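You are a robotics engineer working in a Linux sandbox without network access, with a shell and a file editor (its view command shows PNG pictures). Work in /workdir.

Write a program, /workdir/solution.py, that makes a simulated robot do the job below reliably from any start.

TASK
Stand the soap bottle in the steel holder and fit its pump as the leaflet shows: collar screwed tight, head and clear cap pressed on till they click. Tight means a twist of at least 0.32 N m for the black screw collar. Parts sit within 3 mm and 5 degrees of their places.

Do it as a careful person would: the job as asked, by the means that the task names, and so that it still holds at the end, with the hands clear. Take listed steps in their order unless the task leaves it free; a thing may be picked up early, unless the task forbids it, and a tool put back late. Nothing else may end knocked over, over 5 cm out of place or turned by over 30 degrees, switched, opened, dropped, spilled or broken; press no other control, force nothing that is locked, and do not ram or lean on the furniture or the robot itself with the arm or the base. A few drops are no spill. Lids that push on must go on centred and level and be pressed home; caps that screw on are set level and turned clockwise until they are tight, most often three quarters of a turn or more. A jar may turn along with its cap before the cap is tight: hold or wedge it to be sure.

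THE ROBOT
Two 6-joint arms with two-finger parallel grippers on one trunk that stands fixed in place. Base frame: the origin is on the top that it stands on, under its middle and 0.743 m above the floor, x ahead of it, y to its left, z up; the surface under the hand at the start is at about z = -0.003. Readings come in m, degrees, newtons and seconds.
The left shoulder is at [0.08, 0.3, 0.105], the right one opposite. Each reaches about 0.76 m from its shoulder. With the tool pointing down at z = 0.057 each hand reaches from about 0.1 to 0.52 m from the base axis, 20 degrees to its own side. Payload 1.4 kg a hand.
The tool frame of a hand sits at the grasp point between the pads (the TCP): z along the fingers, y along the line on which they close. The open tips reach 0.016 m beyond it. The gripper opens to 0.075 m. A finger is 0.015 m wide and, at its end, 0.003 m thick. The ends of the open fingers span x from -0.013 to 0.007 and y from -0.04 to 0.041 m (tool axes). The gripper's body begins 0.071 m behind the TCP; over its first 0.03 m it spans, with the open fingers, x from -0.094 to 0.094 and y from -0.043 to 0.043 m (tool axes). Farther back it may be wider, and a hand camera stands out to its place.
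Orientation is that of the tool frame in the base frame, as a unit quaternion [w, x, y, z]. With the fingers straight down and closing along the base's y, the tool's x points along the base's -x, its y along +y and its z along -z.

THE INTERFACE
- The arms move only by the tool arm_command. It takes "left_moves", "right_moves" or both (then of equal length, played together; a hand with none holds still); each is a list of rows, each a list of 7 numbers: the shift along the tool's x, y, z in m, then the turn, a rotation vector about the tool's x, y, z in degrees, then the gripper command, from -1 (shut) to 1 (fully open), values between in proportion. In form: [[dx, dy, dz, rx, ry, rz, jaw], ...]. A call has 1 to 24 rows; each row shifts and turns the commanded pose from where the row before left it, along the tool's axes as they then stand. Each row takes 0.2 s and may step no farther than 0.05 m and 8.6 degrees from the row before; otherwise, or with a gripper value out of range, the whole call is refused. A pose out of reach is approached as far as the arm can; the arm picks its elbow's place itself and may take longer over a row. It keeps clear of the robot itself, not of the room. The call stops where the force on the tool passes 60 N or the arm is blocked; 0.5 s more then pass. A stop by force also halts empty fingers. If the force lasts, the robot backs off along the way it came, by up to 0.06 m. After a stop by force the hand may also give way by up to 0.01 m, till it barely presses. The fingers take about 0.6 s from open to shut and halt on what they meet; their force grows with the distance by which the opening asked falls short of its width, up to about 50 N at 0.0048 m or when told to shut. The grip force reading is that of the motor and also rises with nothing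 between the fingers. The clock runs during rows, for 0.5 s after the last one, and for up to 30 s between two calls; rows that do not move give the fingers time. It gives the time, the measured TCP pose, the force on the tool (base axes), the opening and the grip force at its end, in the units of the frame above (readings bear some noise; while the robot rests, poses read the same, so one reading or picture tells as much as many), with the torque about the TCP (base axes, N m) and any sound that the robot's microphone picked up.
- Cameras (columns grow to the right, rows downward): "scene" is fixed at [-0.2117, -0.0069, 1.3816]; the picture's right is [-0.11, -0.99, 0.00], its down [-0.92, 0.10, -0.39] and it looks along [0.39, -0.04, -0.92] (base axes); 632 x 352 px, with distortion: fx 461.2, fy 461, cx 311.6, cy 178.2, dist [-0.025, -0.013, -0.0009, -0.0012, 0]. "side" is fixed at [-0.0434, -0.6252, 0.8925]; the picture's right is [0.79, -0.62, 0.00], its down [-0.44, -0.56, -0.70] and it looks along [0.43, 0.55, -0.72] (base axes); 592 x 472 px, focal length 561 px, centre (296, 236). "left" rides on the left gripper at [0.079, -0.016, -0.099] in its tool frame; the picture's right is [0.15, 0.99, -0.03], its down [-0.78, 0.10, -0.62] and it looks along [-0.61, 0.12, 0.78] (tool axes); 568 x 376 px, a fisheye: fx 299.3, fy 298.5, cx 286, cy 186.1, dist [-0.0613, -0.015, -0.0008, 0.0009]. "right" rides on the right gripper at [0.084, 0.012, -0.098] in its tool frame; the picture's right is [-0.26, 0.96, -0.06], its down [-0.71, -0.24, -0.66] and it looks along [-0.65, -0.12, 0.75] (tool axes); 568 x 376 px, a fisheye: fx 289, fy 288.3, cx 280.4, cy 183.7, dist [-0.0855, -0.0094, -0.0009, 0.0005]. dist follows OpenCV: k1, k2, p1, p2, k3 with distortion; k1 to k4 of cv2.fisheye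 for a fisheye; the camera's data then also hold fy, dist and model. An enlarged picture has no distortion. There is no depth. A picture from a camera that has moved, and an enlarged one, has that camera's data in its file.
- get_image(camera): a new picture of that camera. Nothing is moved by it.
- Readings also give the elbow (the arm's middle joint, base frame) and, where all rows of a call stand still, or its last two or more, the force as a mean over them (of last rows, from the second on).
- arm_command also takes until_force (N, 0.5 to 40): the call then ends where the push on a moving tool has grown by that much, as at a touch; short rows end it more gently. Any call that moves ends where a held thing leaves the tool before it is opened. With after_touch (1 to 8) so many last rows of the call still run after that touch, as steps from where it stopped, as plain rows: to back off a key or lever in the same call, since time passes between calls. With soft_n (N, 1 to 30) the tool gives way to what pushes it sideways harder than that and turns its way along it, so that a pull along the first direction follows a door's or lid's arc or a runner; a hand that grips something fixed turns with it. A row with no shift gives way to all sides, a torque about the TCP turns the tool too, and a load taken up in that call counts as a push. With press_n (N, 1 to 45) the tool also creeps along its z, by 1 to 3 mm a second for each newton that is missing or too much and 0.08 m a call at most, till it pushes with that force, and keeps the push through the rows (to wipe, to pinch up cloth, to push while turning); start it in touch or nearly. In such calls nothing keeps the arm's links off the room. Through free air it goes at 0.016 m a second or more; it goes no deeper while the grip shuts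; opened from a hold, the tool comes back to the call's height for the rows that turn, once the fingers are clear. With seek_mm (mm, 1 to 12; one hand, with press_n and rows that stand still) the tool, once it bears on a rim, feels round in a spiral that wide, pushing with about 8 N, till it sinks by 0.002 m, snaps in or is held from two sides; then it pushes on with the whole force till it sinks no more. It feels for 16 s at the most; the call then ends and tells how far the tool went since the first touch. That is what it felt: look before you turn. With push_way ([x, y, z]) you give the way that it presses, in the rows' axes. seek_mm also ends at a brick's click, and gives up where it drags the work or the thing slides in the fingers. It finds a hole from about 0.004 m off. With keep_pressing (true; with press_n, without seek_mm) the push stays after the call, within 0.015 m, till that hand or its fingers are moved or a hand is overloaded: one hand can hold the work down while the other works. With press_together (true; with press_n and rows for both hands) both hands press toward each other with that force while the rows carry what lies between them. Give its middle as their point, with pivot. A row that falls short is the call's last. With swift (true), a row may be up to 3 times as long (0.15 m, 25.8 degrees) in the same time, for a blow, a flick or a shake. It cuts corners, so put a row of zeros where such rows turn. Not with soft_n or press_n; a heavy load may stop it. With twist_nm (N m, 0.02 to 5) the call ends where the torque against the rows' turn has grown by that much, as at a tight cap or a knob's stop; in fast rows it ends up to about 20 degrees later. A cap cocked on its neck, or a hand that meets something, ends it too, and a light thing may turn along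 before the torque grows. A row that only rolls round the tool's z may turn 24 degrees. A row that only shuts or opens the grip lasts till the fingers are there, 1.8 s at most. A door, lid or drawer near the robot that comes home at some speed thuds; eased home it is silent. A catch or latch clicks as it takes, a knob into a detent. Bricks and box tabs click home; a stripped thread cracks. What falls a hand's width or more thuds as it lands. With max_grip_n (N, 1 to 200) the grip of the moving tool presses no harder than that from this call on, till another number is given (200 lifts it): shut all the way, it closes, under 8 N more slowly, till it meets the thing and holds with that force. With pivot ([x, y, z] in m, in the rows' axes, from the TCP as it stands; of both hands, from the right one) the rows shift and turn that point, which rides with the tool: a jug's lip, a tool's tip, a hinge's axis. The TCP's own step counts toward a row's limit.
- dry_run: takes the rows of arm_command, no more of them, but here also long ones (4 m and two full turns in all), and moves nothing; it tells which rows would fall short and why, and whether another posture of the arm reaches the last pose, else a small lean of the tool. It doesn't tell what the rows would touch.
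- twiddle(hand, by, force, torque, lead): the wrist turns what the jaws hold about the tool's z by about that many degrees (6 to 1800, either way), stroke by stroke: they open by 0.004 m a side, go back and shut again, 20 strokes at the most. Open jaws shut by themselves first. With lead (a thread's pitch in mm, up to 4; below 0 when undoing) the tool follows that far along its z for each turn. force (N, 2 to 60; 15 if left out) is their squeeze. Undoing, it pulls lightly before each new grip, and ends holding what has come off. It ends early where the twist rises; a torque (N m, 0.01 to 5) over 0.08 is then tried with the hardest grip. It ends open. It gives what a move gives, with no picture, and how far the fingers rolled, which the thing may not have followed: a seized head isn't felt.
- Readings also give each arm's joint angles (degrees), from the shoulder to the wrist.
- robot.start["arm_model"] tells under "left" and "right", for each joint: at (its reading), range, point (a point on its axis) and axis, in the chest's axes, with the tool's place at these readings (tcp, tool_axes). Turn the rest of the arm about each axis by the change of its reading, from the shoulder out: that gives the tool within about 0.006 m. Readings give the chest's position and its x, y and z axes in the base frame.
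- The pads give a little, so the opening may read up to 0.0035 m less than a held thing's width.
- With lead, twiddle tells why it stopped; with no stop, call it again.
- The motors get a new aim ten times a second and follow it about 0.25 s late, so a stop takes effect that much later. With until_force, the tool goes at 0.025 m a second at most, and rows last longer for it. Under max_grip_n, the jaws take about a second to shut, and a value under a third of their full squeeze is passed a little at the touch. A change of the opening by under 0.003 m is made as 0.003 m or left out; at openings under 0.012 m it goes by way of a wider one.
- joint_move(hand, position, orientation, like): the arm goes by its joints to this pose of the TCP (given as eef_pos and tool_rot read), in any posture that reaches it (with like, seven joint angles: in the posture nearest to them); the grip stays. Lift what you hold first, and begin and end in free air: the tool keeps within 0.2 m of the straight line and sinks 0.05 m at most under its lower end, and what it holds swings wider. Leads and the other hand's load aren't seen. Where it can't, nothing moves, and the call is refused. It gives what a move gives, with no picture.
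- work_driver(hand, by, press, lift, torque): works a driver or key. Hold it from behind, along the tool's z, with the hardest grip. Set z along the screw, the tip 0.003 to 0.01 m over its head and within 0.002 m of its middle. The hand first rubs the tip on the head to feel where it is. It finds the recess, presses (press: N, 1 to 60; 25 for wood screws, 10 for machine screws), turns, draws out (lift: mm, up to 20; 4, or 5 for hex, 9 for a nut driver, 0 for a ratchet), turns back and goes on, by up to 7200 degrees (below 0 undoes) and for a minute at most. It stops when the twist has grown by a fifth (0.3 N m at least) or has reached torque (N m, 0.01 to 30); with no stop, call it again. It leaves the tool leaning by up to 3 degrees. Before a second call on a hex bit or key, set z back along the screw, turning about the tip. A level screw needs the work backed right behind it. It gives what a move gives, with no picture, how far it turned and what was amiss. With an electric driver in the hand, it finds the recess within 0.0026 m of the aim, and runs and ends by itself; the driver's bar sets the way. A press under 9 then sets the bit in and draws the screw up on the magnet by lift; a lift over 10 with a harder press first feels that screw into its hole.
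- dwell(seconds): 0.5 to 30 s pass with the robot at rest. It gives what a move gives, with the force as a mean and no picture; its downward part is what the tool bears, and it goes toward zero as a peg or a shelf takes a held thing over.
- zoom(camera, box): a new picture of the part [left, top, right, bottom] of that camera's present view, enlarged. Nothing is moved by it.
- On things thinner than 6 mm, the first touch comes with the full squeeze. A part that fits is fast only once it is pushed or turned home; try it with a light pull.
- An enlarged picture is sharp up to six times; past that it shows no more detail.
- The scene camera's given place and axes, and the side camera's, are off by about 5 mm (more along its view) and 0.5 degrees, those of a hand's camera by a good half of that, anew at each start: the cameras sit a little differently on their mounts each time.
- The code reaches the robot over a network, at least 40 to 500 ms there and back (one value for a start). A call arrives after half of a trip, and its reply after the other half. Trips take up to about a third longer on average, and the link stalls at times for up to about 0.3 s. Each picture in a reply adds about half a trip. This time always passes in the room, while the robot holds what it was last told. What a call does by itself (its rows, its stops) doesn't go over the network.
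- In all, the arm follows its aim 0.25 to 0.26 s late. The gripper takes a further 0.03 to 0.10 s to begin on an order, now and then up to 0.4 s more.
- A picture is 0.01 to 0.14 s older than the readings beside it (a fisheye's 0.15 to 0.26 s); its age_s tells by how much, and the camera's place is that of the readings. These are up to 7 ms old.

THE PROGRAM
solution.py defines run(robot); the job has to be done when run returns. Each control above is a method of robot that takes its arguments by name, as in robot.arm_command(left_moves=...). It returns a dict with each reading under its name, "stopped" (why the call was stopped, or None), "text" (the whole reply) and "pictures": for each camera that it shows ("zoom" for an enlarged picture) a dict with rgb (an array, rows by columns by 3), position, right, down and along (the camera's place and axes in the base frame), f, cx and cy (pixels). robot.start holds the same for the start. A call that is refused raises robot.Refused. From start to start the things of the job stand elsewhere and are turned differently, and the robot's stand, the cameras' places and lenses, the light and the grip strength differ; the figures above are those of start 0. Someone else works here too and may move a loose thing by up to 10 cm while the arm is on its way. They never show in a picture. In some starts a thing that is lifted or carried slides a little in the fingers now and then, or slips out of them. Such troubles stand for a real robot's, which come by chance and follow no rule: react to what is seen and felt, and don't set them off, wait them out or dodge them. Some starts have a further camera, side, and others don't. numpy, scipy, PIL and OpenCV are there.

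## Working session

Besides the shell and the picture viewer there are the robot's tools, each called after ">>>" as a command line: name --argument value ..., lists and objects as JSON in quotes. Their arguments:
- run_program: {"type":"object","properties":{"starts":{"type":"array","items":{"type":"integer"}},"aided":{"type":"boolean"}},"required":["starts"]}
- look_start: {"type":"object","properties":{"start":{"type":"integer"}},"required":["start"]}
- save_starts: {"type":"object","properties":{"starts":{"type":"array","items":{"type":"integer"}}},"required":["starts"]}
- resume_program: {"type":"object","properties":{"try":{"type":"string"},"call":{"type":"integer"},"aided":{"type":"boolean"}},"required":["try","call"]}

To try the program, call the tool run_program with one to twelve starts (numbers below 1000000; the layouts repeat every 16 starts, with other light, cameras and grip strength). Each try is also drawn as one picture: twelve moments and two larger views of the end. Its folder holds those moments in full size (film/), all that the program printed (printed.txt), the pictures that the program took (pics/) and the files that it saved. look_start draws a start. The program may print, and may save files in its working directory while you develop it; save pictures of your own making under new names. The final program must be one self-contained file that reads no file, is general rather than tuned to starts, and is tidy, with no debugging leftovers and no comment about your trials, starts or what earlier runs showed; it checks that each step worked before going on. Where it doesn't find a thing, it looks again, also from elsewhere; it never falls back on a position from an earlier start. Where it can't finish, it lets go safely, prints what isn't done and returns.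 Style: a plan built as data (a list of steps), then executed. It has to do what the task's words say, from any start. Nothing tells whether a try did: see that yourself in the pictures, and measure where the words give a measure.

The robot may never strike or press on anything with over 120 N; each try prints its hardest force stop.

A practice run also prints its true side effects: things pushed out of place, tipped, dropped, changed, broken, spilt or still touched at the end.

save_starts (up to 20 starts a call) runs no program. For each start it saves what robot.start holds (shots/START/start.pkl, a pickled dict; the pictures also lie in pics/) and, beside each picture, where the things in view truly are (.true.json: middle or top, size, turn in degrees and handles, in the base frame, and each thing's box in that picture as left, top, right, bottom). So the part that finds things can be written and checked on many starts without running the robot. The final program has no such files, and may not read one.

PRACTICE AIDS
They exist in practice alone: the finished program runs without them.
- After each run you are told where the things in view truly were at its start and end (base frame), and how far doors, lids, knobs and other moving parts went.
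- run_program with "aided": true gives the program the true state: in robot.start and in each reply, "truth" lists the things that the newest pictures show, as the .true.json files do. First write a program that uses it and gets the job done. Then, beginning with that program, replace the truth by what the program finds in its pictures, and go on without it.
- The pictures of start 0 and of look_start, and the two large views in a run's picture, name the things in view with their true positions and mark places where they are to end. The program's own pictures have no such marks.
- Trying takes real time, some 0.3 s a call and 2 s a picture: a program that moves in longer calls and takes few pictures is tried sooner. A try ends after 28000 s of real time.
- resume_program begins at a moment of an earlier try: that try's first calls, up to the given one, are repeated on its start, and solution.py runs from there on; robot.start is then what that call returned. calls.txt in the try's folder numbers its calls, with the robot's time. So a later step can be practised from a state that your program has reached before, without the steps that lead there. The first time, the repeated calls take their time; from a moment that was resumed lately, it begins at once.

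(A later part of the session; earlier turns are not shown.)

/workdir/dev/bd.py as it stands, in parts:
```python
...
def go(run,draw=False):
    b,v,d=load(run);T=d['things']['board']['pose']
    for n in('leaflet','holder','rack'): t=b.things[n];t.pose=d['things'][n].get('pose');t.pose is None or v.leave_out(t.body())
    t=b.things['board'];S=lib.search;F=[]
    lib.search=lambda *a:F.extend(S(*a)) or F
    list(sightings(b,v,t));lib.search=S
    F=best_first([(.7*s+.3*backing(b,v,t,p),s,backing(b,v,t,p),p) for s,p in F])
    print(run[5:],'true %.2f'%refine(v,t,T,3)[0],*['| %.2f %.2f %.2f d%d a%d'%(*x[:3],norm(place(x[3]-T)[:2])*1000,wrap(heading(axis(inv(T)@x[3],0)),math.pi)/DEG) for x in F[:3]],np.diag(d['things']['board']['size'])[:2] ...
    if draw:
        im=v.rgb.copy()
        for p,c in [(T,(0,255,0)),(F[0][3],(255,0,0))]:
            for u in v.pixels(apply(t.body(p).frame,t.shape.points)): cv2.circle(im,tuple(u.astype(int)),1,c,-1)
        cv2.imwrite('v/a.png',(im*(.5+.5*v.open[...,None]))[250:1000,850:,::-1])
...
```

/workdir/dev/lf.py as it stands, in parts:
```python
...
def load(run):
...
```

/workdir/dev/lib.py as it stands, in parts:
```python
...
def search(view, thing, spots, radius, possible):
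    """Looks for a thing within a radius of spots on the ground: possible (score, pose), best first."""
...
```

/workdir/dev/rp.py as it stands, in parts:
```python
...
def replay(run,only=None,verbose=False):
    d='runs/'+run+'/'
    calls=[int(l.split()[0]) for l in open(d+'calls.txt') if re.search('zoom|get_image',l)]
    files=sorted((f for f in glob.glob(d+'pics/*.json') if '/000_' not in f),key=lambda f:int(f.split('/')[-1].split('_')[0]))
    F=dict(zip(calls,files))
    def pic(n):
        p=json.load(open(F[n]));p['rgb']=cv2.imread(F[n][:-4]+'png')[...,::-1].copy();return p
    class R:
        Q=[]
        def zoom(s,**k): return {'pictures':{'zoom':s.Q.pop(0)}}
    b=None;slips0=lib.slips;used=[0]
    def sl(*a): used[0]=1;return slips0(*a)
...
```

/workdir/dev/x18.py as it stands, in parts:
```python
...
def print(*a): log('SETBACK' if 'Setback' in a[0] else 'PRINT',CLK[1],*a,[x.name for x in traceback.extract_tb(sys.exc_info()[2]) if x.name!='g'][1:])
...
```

>>> run_program --starts '[114,115,116,117,118,119,120,121,122,123]'

```text
start 114: the program ran to its end; ended at 1172 s after 759 calls; force stops 0; side effects: none; picture: runs/063_start114/film.png
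truly, at the start (base frame, m): steel holder middle [0.351, -0.006, 0.006], turned -74.0 degrees; hand soap bottle middle [0.336, 0.203, 0.05], turned 54.0 degrees; foaming pump middle [0.416, 0.17, 0.069], turned -89.0 degrees; black screw collar middle [0.237, -0.155, 0.007], turned -178.0 degrees; white pump head middle [0.324, -0.214, 0.009], turned 141.0 degrees; clear cap middle [0.196, -0.179, 0.009], turned 75.0 degrees; cap board middle [0.293, -0.261, -0.005], turned -121.0 degrees; bottle board middle [0.369, 0.145, 0.044], turned -100.0 degrees; pump leaflet middle [0.563, -0.413, 0.114], turned -98.0 degrees
truly, at the end (base frame, m): steel holder middle [0.351, -0.006, 0.006], turned -74.0 degrees; hand soap bottle middle [0.351, -0.006, 0.052], turned 15.0 degrees; foaming pump middle [0.351, -0.006, 0.076], turned -116.0 degrees; black screw collar middle [0.351, -0.006, 0.104], turned 97.0 degrees; white pump head middle [0.353, -0.005, 0.142], turned 103.0 degrees; clear cap middle [0.351, -0.006, 0.134], turned 147.0 degrees; cap board middle [0.293, -0.261, -0.005], turned -121.0 degrees; pump leaflet middle [0.563, -0.413, 0.114], turned -98.0 degrees; bottle board middle [0.368, 0.145, 0.044], turned -100.0 degrees
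The bottle stands in its holder with pump, collar, head and cap fitted.

start 115: the program ran to its end; ended at 1203 s after 842 calls; force stops 0; side effects: none; picture: runs/063_start115/film.png
truly, at the start (base frame, m): steel holder middle [0.347, -0.025, 0.01], turned -172.0 degrees; hand soap bottle middle [0.398, 0.126, 0.054], turned -74.0 degrees; foaming pump middle [0.379, 0.215, 0.074], turned -2.0 degrees; black screw collar middle [0.324, -0.324, 0.014], turned -112.0 degrees; white pump head middle [0.384, -0.229, 0.004], turned 5.0 degrees; clear cap middle [0.188, -0.305, 0.012], turned 0.0 degrees; pump leaflet middle [0.533, -0.291, 0.135], turned -95.0 degrees; bottle board middle [0.336, 0.181, 0.048], turned -89.0 degrees; cap board middle [0.31, -0.314, -0.002], turned -89.0 degrees
truly, at the end (base frame, m): steel holder middle [0.348, -0.026, 0.01], turned -171.0 degrees; hand soap bottle middle [0.348, -0.027, 0.057], turned -171.0 degrees; foaming pump middle [0.348, -0.027, 0.081], turned -43.0 degrees; black screw collar middle [0.348, -0.027, 0.11], turned 13.0 degrees; white pump head middle [0.348, -0.025, 0.149], turned -171.0 degrees; clear cap middle [0.348, -0.027, 0.14], turned -123.0 degrees; cap board middle [0.312, -0.314, -0.002], turned -90.0 degrees; bottle board middle [0.336, 0.181, 0.048], turned -89.0 degrees; pump leaflet middle [0.533, -0.291, 0.135], turned -95.0 degrees
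The bottle stands in its holder with pump, collar, head and cap fitted.

start 116: the program ran to its end; ended at 1075 s after 680 calls; force stops 0; side effects: none; picture: runs/063_start116/film.png
truly, at the start (base frame, m): steel holder middle [0.254, -0.098, 0.007], turned -3.0 degrees; hand soap bottle middle [0.34, 0.076, 0.052], turned -168.0 degrees; foaming pump middle [0.287, 0.14, 0.071], turned 82.0 degrees; black screw collar middle [0.253, -0.311, 0.012], turned -106.0 degrees; white pump head middle [0.283, -0.347, 0.01], turned 135.0 degrees; clear cap middle [0.34, -0.309, 0.018], turned 85.0 degrees; pump leaflet middle [0.507, -0.356, 0.128], turned -91.0 degrees; cap board middle [0.282, -0.344, -0.005], turned -91.0 degrees; bottle board middle [0.259, 0.093, 0.045], turned -68.0 degrees
truly, at the end (base frame, m): steel holder middle [0.254, -0.098, 0.007], turned -3.0 degrees; hand soap bottle middle [0.255, -0.098, 0.055], turned 177.0 degrees; foaming pump middle [0.255, -0.099, 0.079], turned 28.0 degrees; black screw collar middle [0.255, -0.098, 0.107], turned -68.0 degrees; white pump head middle [0.255, -0.097, 0.146], turned 177.0 degrees; clear cap middle [0.255, -0.098, 0.138], turned -147.0 degrees; cap board middle [0.282, -0.344, -0.005], turned -91.0 degrees; pump leaflet middle [0.507, -0.356, 0.128], turned -91.0 degrees; bottle board middle [0.259, 0.094, 0.045], turned -68.0 degrees
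The bottle stands in its holder with pump, collar, head and cap fitted.

start 117: the program ran to its end; ended at 1324 s after 789 calls; force stops 0; side effects: none; picture: runs/063_start117/film.png
truly, at the start (base frame, m): steel holder middle [0.269, -0.022, 0.01], turned -45.0 degrees; hand soap bottle middle [0.317, 0.114, 0.055], turned 4.0 degrees; foaming pump middle [0.371, 0.209, 0.075], turned -115.0 degrees; black screw collar middle [0.221, -0.213, 0.015], turned -38.0 degrees; white pump head middle [0.294, -0.299, 0.012], turned 9.0 degrees; clear cap middle [0.317, -0.22, 0.021], turned -17.0 degrees; pump leaflet middle [0.509, -0.394, 0.131], turned -82.0 degrees; bottle board middle [0.325, 0.178, 0.049], turned -93.0 degrees; cap board middle [0.271, -0.274, -0.002], turned -100.0 degrees
truly, at the end (base frame, m): steel holder middle [0.271, -0.022, 0.01], turned -44.0 degrees; hand soap bottle middle [0.271, -0.022, 0.058], turned -44.0 degrees; foaming pump middle [0.271, -0.023, 0.083], turned -153.0 degrees; black screw collar middle [0.271, -0.022, 0.112], turned -38.0 degrees; white pump head middle [0.272, -0.022, 0.152], turned 135.0 degrees; clear cap middle [0.271, -0.022, 0.143], turned -76.0 degrees; cap board middle [0.271, -0.274, -0.002], turned -100.0 degrees; pump leaflet middle [0.509, -0.394, 0.131], turned -82.0 degrees; bottle board middle [0.325, 0.178, 0.049], turned -93.0 degrees
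The bottle stands in its holder with pump, collar, head and cap fitted.

start 118: the program ran to its end; ended at 1030 s after 759 calls; force stops 0; side effects: none; picture: runs/063_start118/film.png
truly, at the start (base frame, m): steel holder middle [0.319, -0.071, 0.016], turned 158.0 degrees; hand soap bottle middle [0.318, 0.104, 0.062], turned -115.0 degrees; foaming pump middle [0.387, 0.162, 0.082], turned -25.0 degrees; black screw collar middle [0.223, -0.276, 0.021], turned 145.0 degrees; white pump head middle [0.265, -0.331, 0.018], turned -179.0 degrees; clear cap middle [0.303, -0.338, 0.026], turned 80.0 degrees; pump leaflet middle [0.546, -0.339, 0.14], turned -91.0 degrees; bottle board middle [0.337, 0.135, 0.055], turned -99.0 degrees; cap board middle [0.256, -0.321, 0.003], turned -79.0 degrees
truly, at the end (base frame, m): steel holder middle [0.319, -0.071, 0.016], turned 157.0 degrees; hand soap bottle middle [0.32, -0.071, 0.065], turned -113.0 degrees; foaming pump middle [0.32, -0.071, 0.09], turned -55.0 degrees; black screw collar middle [0.32, -0.071, 0.12], turned -26.0 degrees; white pump head middle [0.321, -0.069, 0.16], turned 157.0 degrees; clear cap middle [0.32, -0.071, 0.151], turned -79.0 degrees; cap board middle [0.265, -0.321, 0.003], turned -79.0 degrees; bottle board middle [0.337, 0.135, 0.055], turned -99.0 degrees; pump leaflet middle [0.546, -0.339, 0.14], turned -91.0 degrees
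The bottle stands in its holder with pump, collar, head and cap fitted.

start 119: the program ran to its end; ended at 1346 s after 970 calls; force stops 0; side effects: none; picture: runs/063_start119/film.png
truly, at the start (base frame, m): steel holder middle [0.361, -0.139, 0.013], turned 38.0 degrees; hand soap bottle middle [0.356, 0.115, 0.056], turned 127.0 degrees; foaming pump middle [0.351, 0.181, 0.075], turned -14.0 degrees; black screw collar middle [0.34, -0.281, 0.018], turned 177.0 degrees; white pump head middle [0.428, -0.333, 0.008], turned -151.0 degrees; clear cap middle [0.249, -0.304, 0.024], turned -20.0 degrees; cap board middle [0.318, -0.336, 0.002], turned -84.0 degrees; bottle board middle [0.317, 0.141, 0.05], turned -77.0 degrees; pump leaflet middle [0.556, -0.378, 0.123], turned -86.0 degrees
truly, at the end (base frame, m): steel holder middle [0.362, -0.14, 0.013], turned 39.0 degrees; hand soap bottle middle [0.363, -0.14, 0.059], turned 39.0 degrees; foaming pump middle [0.363, -0.141, 0.082], turned -31.0 degrees; black screw collar middle [0.363, -0.14, 0.11], turned -28.0 degrees; white pump head middle [0.361, -0.142, 0.148], turned -50.0 degrees; clear cap middle [0.363, -0.14, 0.14], turned 75.0 degrees; cap board middle [0.318, -0.336, 0.002], turned -84.0 degrees; bottle board middle [0.318, 0.142, 0.05], turned -77.0 degrees; pump leaflet middle [0.556, -0.378, 0.123], turned -86.0 degrees
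Setback in the step 'stand the bottle in the holder': the bottle can't be lined up.
Setback in the step 'set the clear cap on the collar': the cap isn't seen where it should be.
The bottle stands in its holder with pump, collar, head and cap fitted.

start 120: the program ran to its end; ended at 3439 s after 1587 calls; force stops 0; side effects: none; picture: runs/063_start120/film.png
truly, at the start (base frame, m): steel holder middle [0.264, -0.043, 0.007], turned 123.0 degrees; hand soap bottle middle [0.246, 0.171, 0.05], turned -15.0 degrees; foaming pump middle [0.301, 0.216, 0.07], turned 29.0 degrees; black screw collar middle [0.311, -0.26, 0.011], turned 169.0 degrees; white pump head middle [0.154, -0.248, 0.002], turned -85.0 degrees; clear cap middle [0.259, -0.226, 0.017], turned 63.0 degrees; pump leaflet middle [0.501, -0.293, 0.116], turned -87.0 degrees; bottle board middle [0.281, 0.166, 0.044], turned -60.0 degrees; cap board middle [0.261, -0.212, -0.005], turned -86.0 degrees
truly, at the end (base frame, m): steel holder middle [0.265, -0.043, 0.007], turned 123.0 degrees; hand soap bottle middle [0.265, -0.043, 0.053], turned 32.0 degrees; foaming pump middle [0.265, -0.042, 0.077], turned -7.0 degrees; black screw collar middle [0.265, -0.043, 0.106], turned 164.0 degrees; white pump head middle [0.154, -0.248, 0.002], turned -85.0 degrees; clear cap middle [0.263, -0.227, 0.017], turned 155.0 degrees; bottle board middle [0.281, 0.166, 0.044], turned -60.0 degrees; cap board middle [0.272, -0.216, -0.005], turned -84.0 degrees; pump leaflet middle [0.501, -0.293, 0.116], turned -87.0 degrees
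Setback in the step 'set the head on the pump': the right arm: out of reach.
Setback in the step 'set the head on the pump': the fingers did not close on the head.
Setback in the step 'set the head on the pump': no hand can take the head where it is.
Setback in the step 'set the head on the pump': the head is nowhere to be seen.
Setback in the step 'set the head on the pump': the head is nowhere to be seen.
Setback in the step 'set the head on the pump': there is no clear way for the right arm.
Setback in the step 'set the head on the pump': the head isn't seen where it should be.
Setback in the step 'set the head on the pump': no hand can take the head where it is.
Not done: set the head on the pump; press the head till it clicks; set the clear cap on the collar; press the clear cap till it clicks.

start 121: the program ran to its end; ended at 1046 s after 667 calls; force stops 0; side effects: none; picture: runs/063_start121/film.png
truly, at the start (base frame, m): steel holder middle [0.286, -0.126, 0.012], turned 142.0 degrees; hand soap bottle middle [0.22, 0.036, 0.057], turned -141.0 degrees; foaming pump middle [0.326, 0.066, 0.077], turned 89.0 degrees; black screw collar middle [0.175, -0.284, 0.017], turned -109.0 degrees; white pump head middle [0.239, -0.34, 0.015], turned -2.0 degrees; clear cap middle [0.312, -0.385, 0.015], turned 96.0 degrees; pump leaflet middle [0.482, -0.461, 0.134], turned -96.0 degrees; cap board middle [0.209, -0.351, 0.0], turned -90.0 degrees; bottle board middle [0.278, 0.04, 0.051], turned -100.0 degrees
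truly, at the end (base frame, m): steel holder middle [0.286, -0.126, 0.012], turned 142.0 degrees; hand soap bottle middle [0.286, -0.126, 0.06], turned -130.0 degrees; foaming pump middle [0.286, -0.126, 0.084], turned 62.0 degrees; black screw collar middle [0.286, -0.126, 0.113], turned 150.0 degrees; white pump head middle [0.284, -0.128, 0.152], turned -40.0 degrees; clear cap middle [0.286, -0.126, 0.144], turned -145.0 degrees; cap board middle [0.21, -0.351, 0.0], turned -90.0 degrees; pump leaflet middle [0.482, -0.461, 0.134], turned -96.0 degrees
The bottle stands in its holder with pump, collar, head and cap fitted.

start 122: the program ran to its end; ended at 1091 s after 707 calls; force stops 0; side effects: none; picture: runs/063_start122/film.png
truly, at the start (base frame, m): steel holder middle [0.256, -0.018, 0.006], turned 171.0 degrees; hand soap bottle middle [0.358, 0.14, 0.05], turned -110.0 degrees; foaming pump middle [0.348, 0.202, 0.07], turned -2.0 degrees; black screw collar middle [0.325, -0.275, 0.011], turned 64.0 degrees; white pump head middle [0.266, -0.172, 0.008], turned -69.0 degrees; clear cap middle [0.223, -0.261, 0.016], turned 108.0 degrees; pump leaflet middle [0.517, -0.305, 0.121], turned -88.0 degrees; bottle board middle [0.306, 0.167, 0.044], turned -88.0 degrees; cap board middle [0.264, -0.235, -0.006], turned -71.0 degrees
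truly, at the end (base frame, m): steel holder middle [0.257, -0.018, 0.006], turned 170.0 degrees; hand soap bottle middle [0.256, -0.019, 0.053], turned -101.0 degrees; foaming pump middle [0.256, -0.018, 0.078], turned -42.0 degrees; black screw collar middle [0.256, -0.019, 0.106], turned -115.0 degrees; white pump head middle [0.255, -0.02, 0.145], turned -10.0 degrees; clear cap middle [0.256, -0.019, 0.137], turned -118.0 degrees; cap board middle [0.264, -0.235, -0.006], turned -71.0 degrees; bottle board middle [0.306, 0.167, 0.044], turned -88.0 degrees; pump leaflet middle [0.517, -0.305, 0.121], turned -88.0 degrees
The bottle stands in its holder with pump, collar, head and cap fitted.

start 123: the program ran to its end; ended at 1040 s after 752 calls; force stops 0; side effects: none; picture: runs/063_start123/film.png
truly, at the start (base frame, m): steel holder middle [0.337, -0.092, 0.006], turned 167.0 degrees; hand soap bottle middle [0.338, 0.067, 0.053], turned -57.0 degrees; foaming pump middle [0.428, 0.145, 0.073], turned 174.0 degrees; black screw collar middle [0.245, -0.379, 0.004], turned -121.0 degrees; white pump head middle [0.414, -0.267, 0.009], turned -167.0 degrees; clear cap middle [0.366, -0.348, 0.017], turned 16.0 degrees; cap board middle [0.358, -0.354, -0.006], turned -77.0 degrees; bottle board middle [0.381, 0.113, 0.046], turned -94.0 degrees; pump leaflet middle [0.584, -0.407, 0.133], turned -87.0 degrees
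truly, at the end (base frame, m): steel holder middle [0.337, -0.091, 0.006], turned 167.0 degrees; hand soap bottle middle [0.337, -0.092, 0.056], turned -12.0 degrees; foaming pump middle [0.336, -0.092, 0.081], turned 136.0 degrees; black screw collar middle [0.337, -0.092, 0.11], turned -144.0 degrees; white pump head middle [0.337, -0.089, 0.151], turned 167.0 degrees; clear cap middle [0.337, -0.092, 0.142], turned -78.0 degrees; cap board middle [0.358, -0.354, -0.006], turned -77.0 degrees; pump leaflet middle [0.584, -0.407, 0.133], turned -87.0 degrees
Setback in the step 'stand the bottle in the holder': the bottle can't be seated as it is held.
The bottle stands in its holder with pump, collar, head and cap fitted.
```

```bash
cd /workdir; sed -n '/== set_on head/,/== press_on head/p' runs/059_start104/log.txt | cut -c1-150 | head -24; grep -v -E 'arm_command$|zoom$|get_image$|dry_run$' runs/063_start120/calls.txt | head -20; ls runs/ | grep -E 'start(8|24|40|72|88|104)$' | tr '\n' ' '; python3 -c "
import json
for r in ('063_start120','059_start104'):
    print(json.load(open('runs/'+r+'/pics/000_scene.json'))['position'],json.load(open('runs/'+r+'/pics/000_right.json'))['position'])"
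```

```text
== set_on head [798.1, 505] cpu 138 rss 360
  recog 512 head #47 [0.79 0.79] sup 9.2 False [ 147. -250.    6.] t70 h-176
  recog 519 head #48 [0.79 0.77 0.72] sup 10.6 False [ 148. -250.    7.] t70 h-176
  recog 525 head #49 [0.78 0.71 0.79] sup 10.6 False [ 148. -250.    7.] t70 h-176
 plan head right LAYOVER 90 q [ 56. -25.  60.  57.  -4. -39.] lean 6
  meas 534 head #50 sc [0.76]  at [ 149.2 -250.8    5.9] t70 hold [-1.2 -1.7 53.1]
  meas 536 head #51 sc [0.75]  at [ 149.2 -250.5    5.8] t70 hold [-0.8 -0.8 27.3]
  meas 538 head #52 sc [0.73]  at [ 148.6 -250.6    5.7] t70 hold [-0.6 -0.7  7. ]
  gripped 25.1
  meas 542 head #53 sc [0.77]  at [ 147.2 -250.1   44.1] t71 hold [0.3 1.9 7.8]
  recog 561 head #54 [0.12 0.17] sup -3.6 False [ 243. -407.    3.] t88 h-118
 not there head 561
 planview scene 582
  recog 588 head #55 [0.76 0.8 ] sup 9.1 False [ 224. -393.    1.] t91 h61
  recog 593 head #56 [0.79 0.81 0.81] sup 11.4 True [ 224. -394.    1.] t91 h62
 plan head right LAYOVER 0 q [  2.  -0.  48.  50. -19. -60.] lean 20
  meas 598 head #57 sc [0.83]  at [ 223.8 -393.8    1.9] t91 hold [-15.9   2.   53.2]
  meas 600 head #58 sc [0.86]  at [ 223.9 -393.3    1.5] t91 hold [-7.5  0.1 27.9]
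  meas 602 head #59 sc [0.87]  at [ 224.1 -392.8    1.4] t91 hold [-0.1  0.6  9.4]
  gripped 23.6
  meas 606 head #60 sc [0.85]  at [ 226.4 -394.    40.3] t91 hold [ 0.9 -2.1  8.5]
  recog 624 head #61 [0.82 0.77] sup 9.4 True [ 268. -418.    1.] t1 h32
 plan head right direct q [-25.  -2.  42.  44.   9. -61.] lean 10
  meas 629 head #62 sc [0.78]  at [ 268.5 -419.4    0.4] t1 hold [10.1 -0.7 52.7]
004_start8 025_start8 028_start24 041_start40 042_start40 046_start40 050_start72 051_start72 052_start72 053_start72 053_start88 054_start72 055_start88 056_start72 059_start104 [-0.1152, -0.2135, 1.0435] [0.3196, -0.2765, 0.2227]
[0.0779, 0.0263, 1.0932] [0.3197, -0.278, 0.2211]
```

View /workdir/runs/063_start120/film.png

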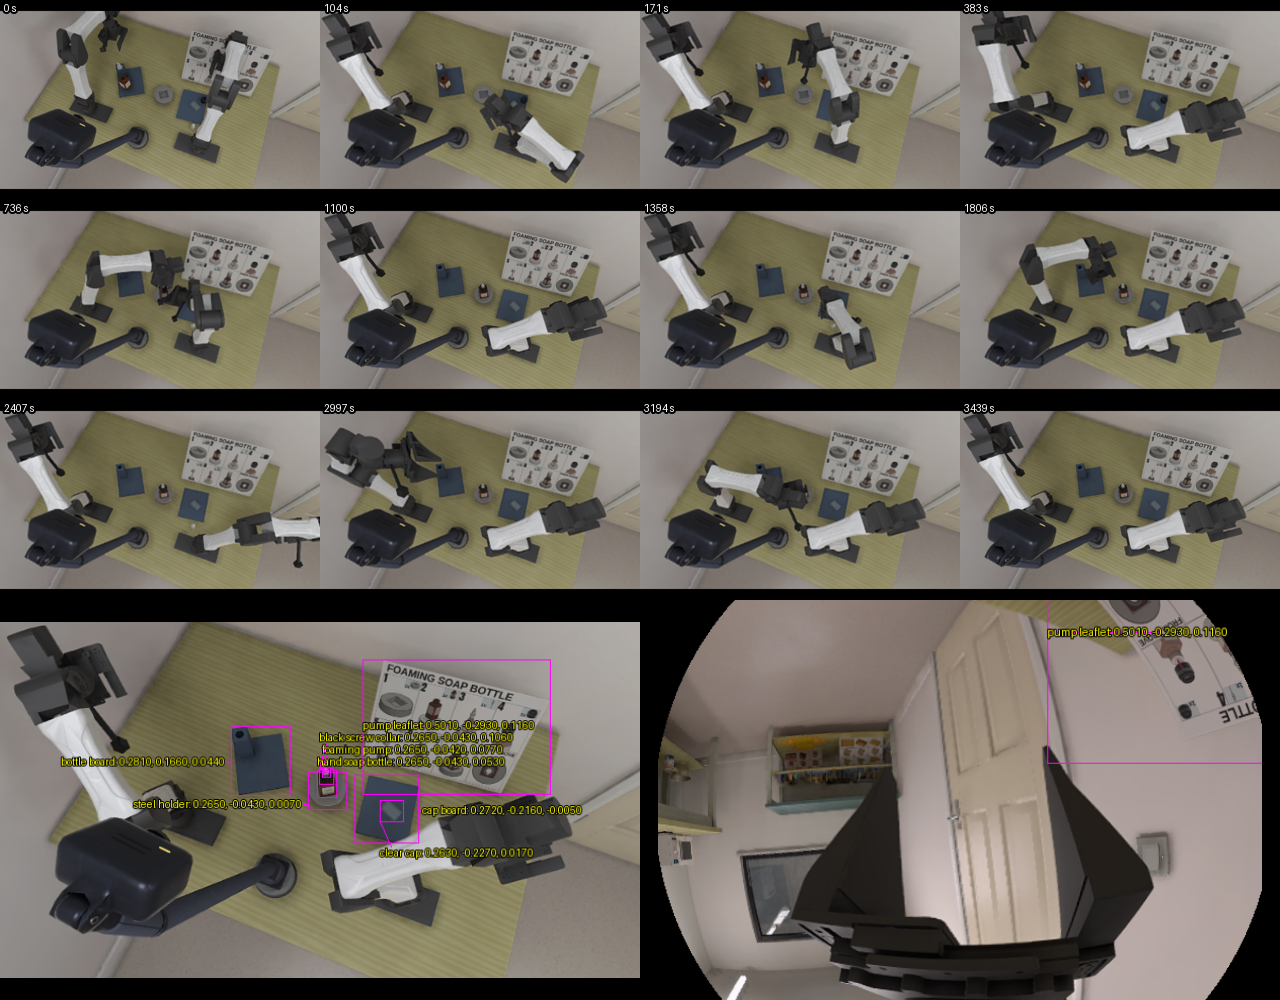

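```bash
cd /workdir && cat > dev/cs.py <<'EOF'
"""contact sheet of a run's hand-camera pictures: cs.py run t0 t1 [cols size]"""
import sys,re,glob,json,cv2,numpy as np
d='runs/'+sys.argv[1]+'/';t0,t1=map(float,sys.argv[2:4]);cols,S=(map(int,sys.argv[4:6]) if len(sys.argv)>4 else (8,200))
calls=[l.split()[:2] for l in open(d+'calls.txt') if re.search('zoom|get_image',l)]
files=sorted((f for f in glob.glob(d+'pics/*.json') if '/000_' not in f),key=lambda f:int(f.split('/')[-1].split('_')[0]))
ims=[]
for (n,t),f in zip(calls,files):
    p=json.load(open(f))
    if t0<=float(t)<=t1 and p['position'][2]<.65:
        im=cv2.resize(cv2.imread(f[:-4]+'png'),(S,S),interpolation=cv2.INTER_AREA)
        cv2.putText(im,'%s %ds'%(n,float(t)),(2,12),0,.42,(0,255,255));cv2.putText(im,'%.2f %.2f %.2f'%tuple(p['position']),(2,S-4),0,.4,(0,0,255));ims.append(im)
ims+=[0*ims[0]]*(-len(ims)%cols)
cv2.imwrite('v/a.png',np.vstack([np.hstack(ims[i:i+cols]) for i in range(0,len(ims),cols)]));print(len(ims))
EOF
python3 dev/cs.py 063_start120 760 1750 9 180
```

```text
63
```

View /workdir/v/a.png

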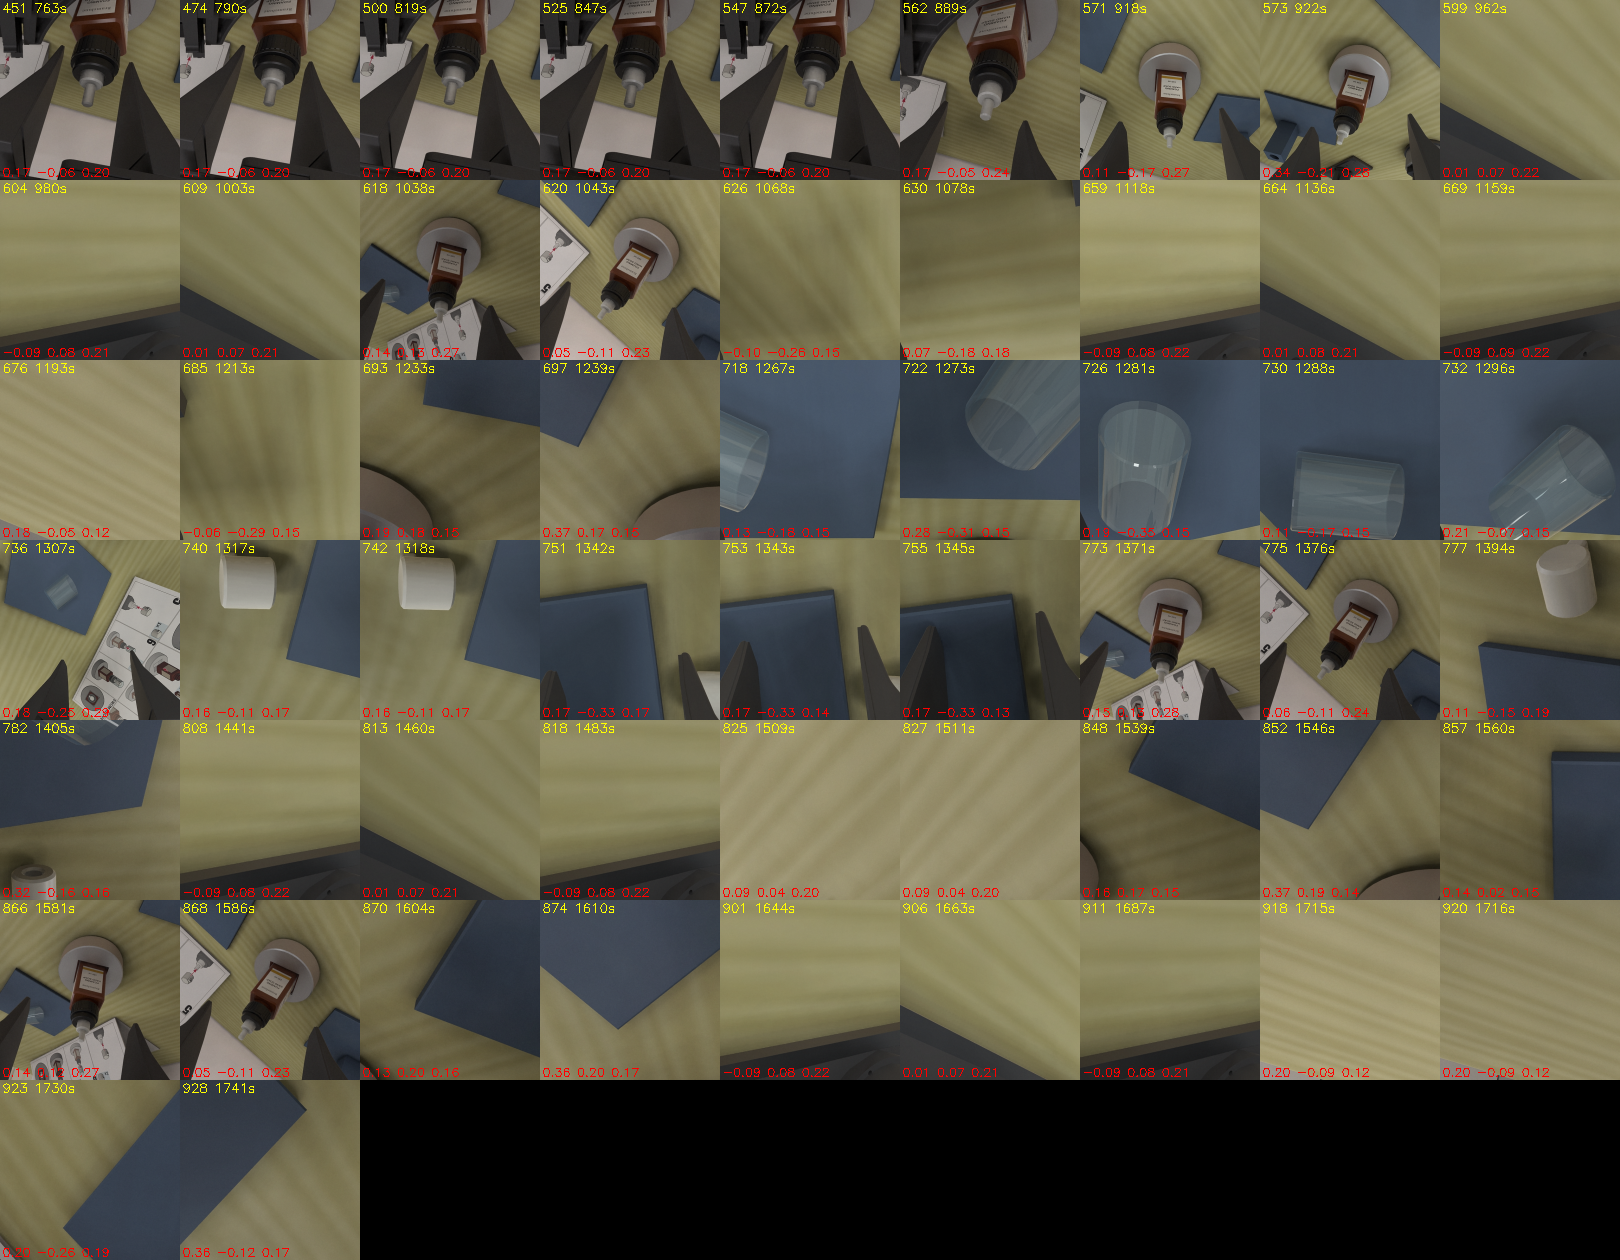

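```bash
cd /workdir && python3 dev/cs.py 063_start120 120 470 10 150; cat > dev/st.py <<'EOF'
import re,glob,collections,numpy as np
R=collections.defaultdict(list);M=collections.defaultdict(list)
for f in glob.glob('runs/05[89]_*/log.txt')+glob.glob('runs/06*/log.txt'):
    L=open(f).read().split('\n');held=0
    for i,l in enumerate(L):
        if m:=re.match(r'  recog \d+ (\w+) #\d+ \[(.*?)\] sup (\S+)',l):
            R[m[1]].append((np.mean(list(map(float,m[2].split()))),float(m[3])))
        if l.startswith(' plan '): held=0;first=1
        if 'gripped' in l or l.startswith('=='): held=1
        if (m:=re.match(r'  meas \d+ (\w+) #\d+ sc \[(.*?)\]  at',l)): M[m[1],held].append(float(m[2]))
for k,v in R.items(): v=np.array(sorted(v));print(k,len(v),' '.join('%d/%.0f'%(100*a,b) for a,b in v if a<.62))
for k,v in sorted(M.items()): print(k,len(v),' '.join('%d'%(100*a) for a in sorted(v)[:14]))
EOF
python3 dev/st.py | cut -c1-700
```

```text
40
cap 174 0/0 0/0 0/0 0/0 6/-5 6/-5 6/-5 6/-5 7/-1 9/-4 10/-4 10/-4 11/-3 11/-2 14/-3 14/-3 14/-3 14/-2 15/-3 15/-3 16/-3 16/-3 16/-2 17/-3 19/-2 19/-2 19/-2 20/-2 20/-3 20/-2 21/-2 21/-2 21/-2 21/-2 21/-2 21/-2 21/-1 21/-2 21/-2 21/-2 22/-2 22/-2 22/-2 22/-1 22/-2 22/-2 22/-1 22/-2 22/-2 22/-2 22/-2 23/-2 23/-2 23/-2 23/-2 23/-2 23/-2 23/-2 23/-2 23/-2 23/-2 23/-2 24/-2 24/-1 24/-1 24/-1 25/-2 25/-1 25/-1 25/-1 25/-1 25/-1 25/-1 25/-1 25/-1 25/-0 25/-1 25/-1 25/-1 25/-1 25/-1 25/-1 26/-1 26/-1 26/-1 26/-1 26/-1 26/-1 26/-1 26/-1 26/-1 26/-1 27/-1 27/-1 27/-1 27/-1 27/-1 27/-1 27/-1 28/-1 28/-1 28/-0 28/-0 29/-0 29/-0 30/-0 30/-0 31/0 32/0 34/1 35/1 35/1 36/1 36/1 37/1 37/1 38/1 38/1 38/2 39/2
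head 52 14/-4 39/2 39/2 39/2 39/2 43/3 44/3
collar 44 21/-2 27/-1 31/0 52/5
bottle 27 20/-2 58/7 58/7 60/7 60/7 60/7 61/8 61/8 61/8 61/8
pump 22 23/-2
holder 35 51/7 55/9 55/9 55/9 56/10 56/10 56/10 57/10 57/10 61/12
('bottle', 0) 103 30 34 52 54 54 54 55 55 56 56 56 56 56 56
('bottle', 1) 26 37 38 52 52 52 53 54 54 55 55 56 56 56 56
('cap', 0) 69 44 50 51 52 55 55 56 56 56 56 56 57 57 57
('cap', 1) 23 44 46 46 47 49 49 50 51 52 52 53 54 54 55
('collar', 0) 61 19 53 53 56 64 66 66 67 67 68 68 68 68 68
('collar', 1) 20 68 70 71 71 71 72 72 72 72 73 73 73 73 73
('head', 0) 69 37 54 57 73 74 74 74 74 75 75 76 76 76 76
('head', 1) 23 73 74 75 76 77 77 77 77 78 78 78 79 79 79
('pump', 0) 63 70 71 72 73 74 74 75 75 75 75 75 76 76 76
('pump', 1) 21 66 66 67 68 68 69 70 71 71 71 71 74 74 75
```

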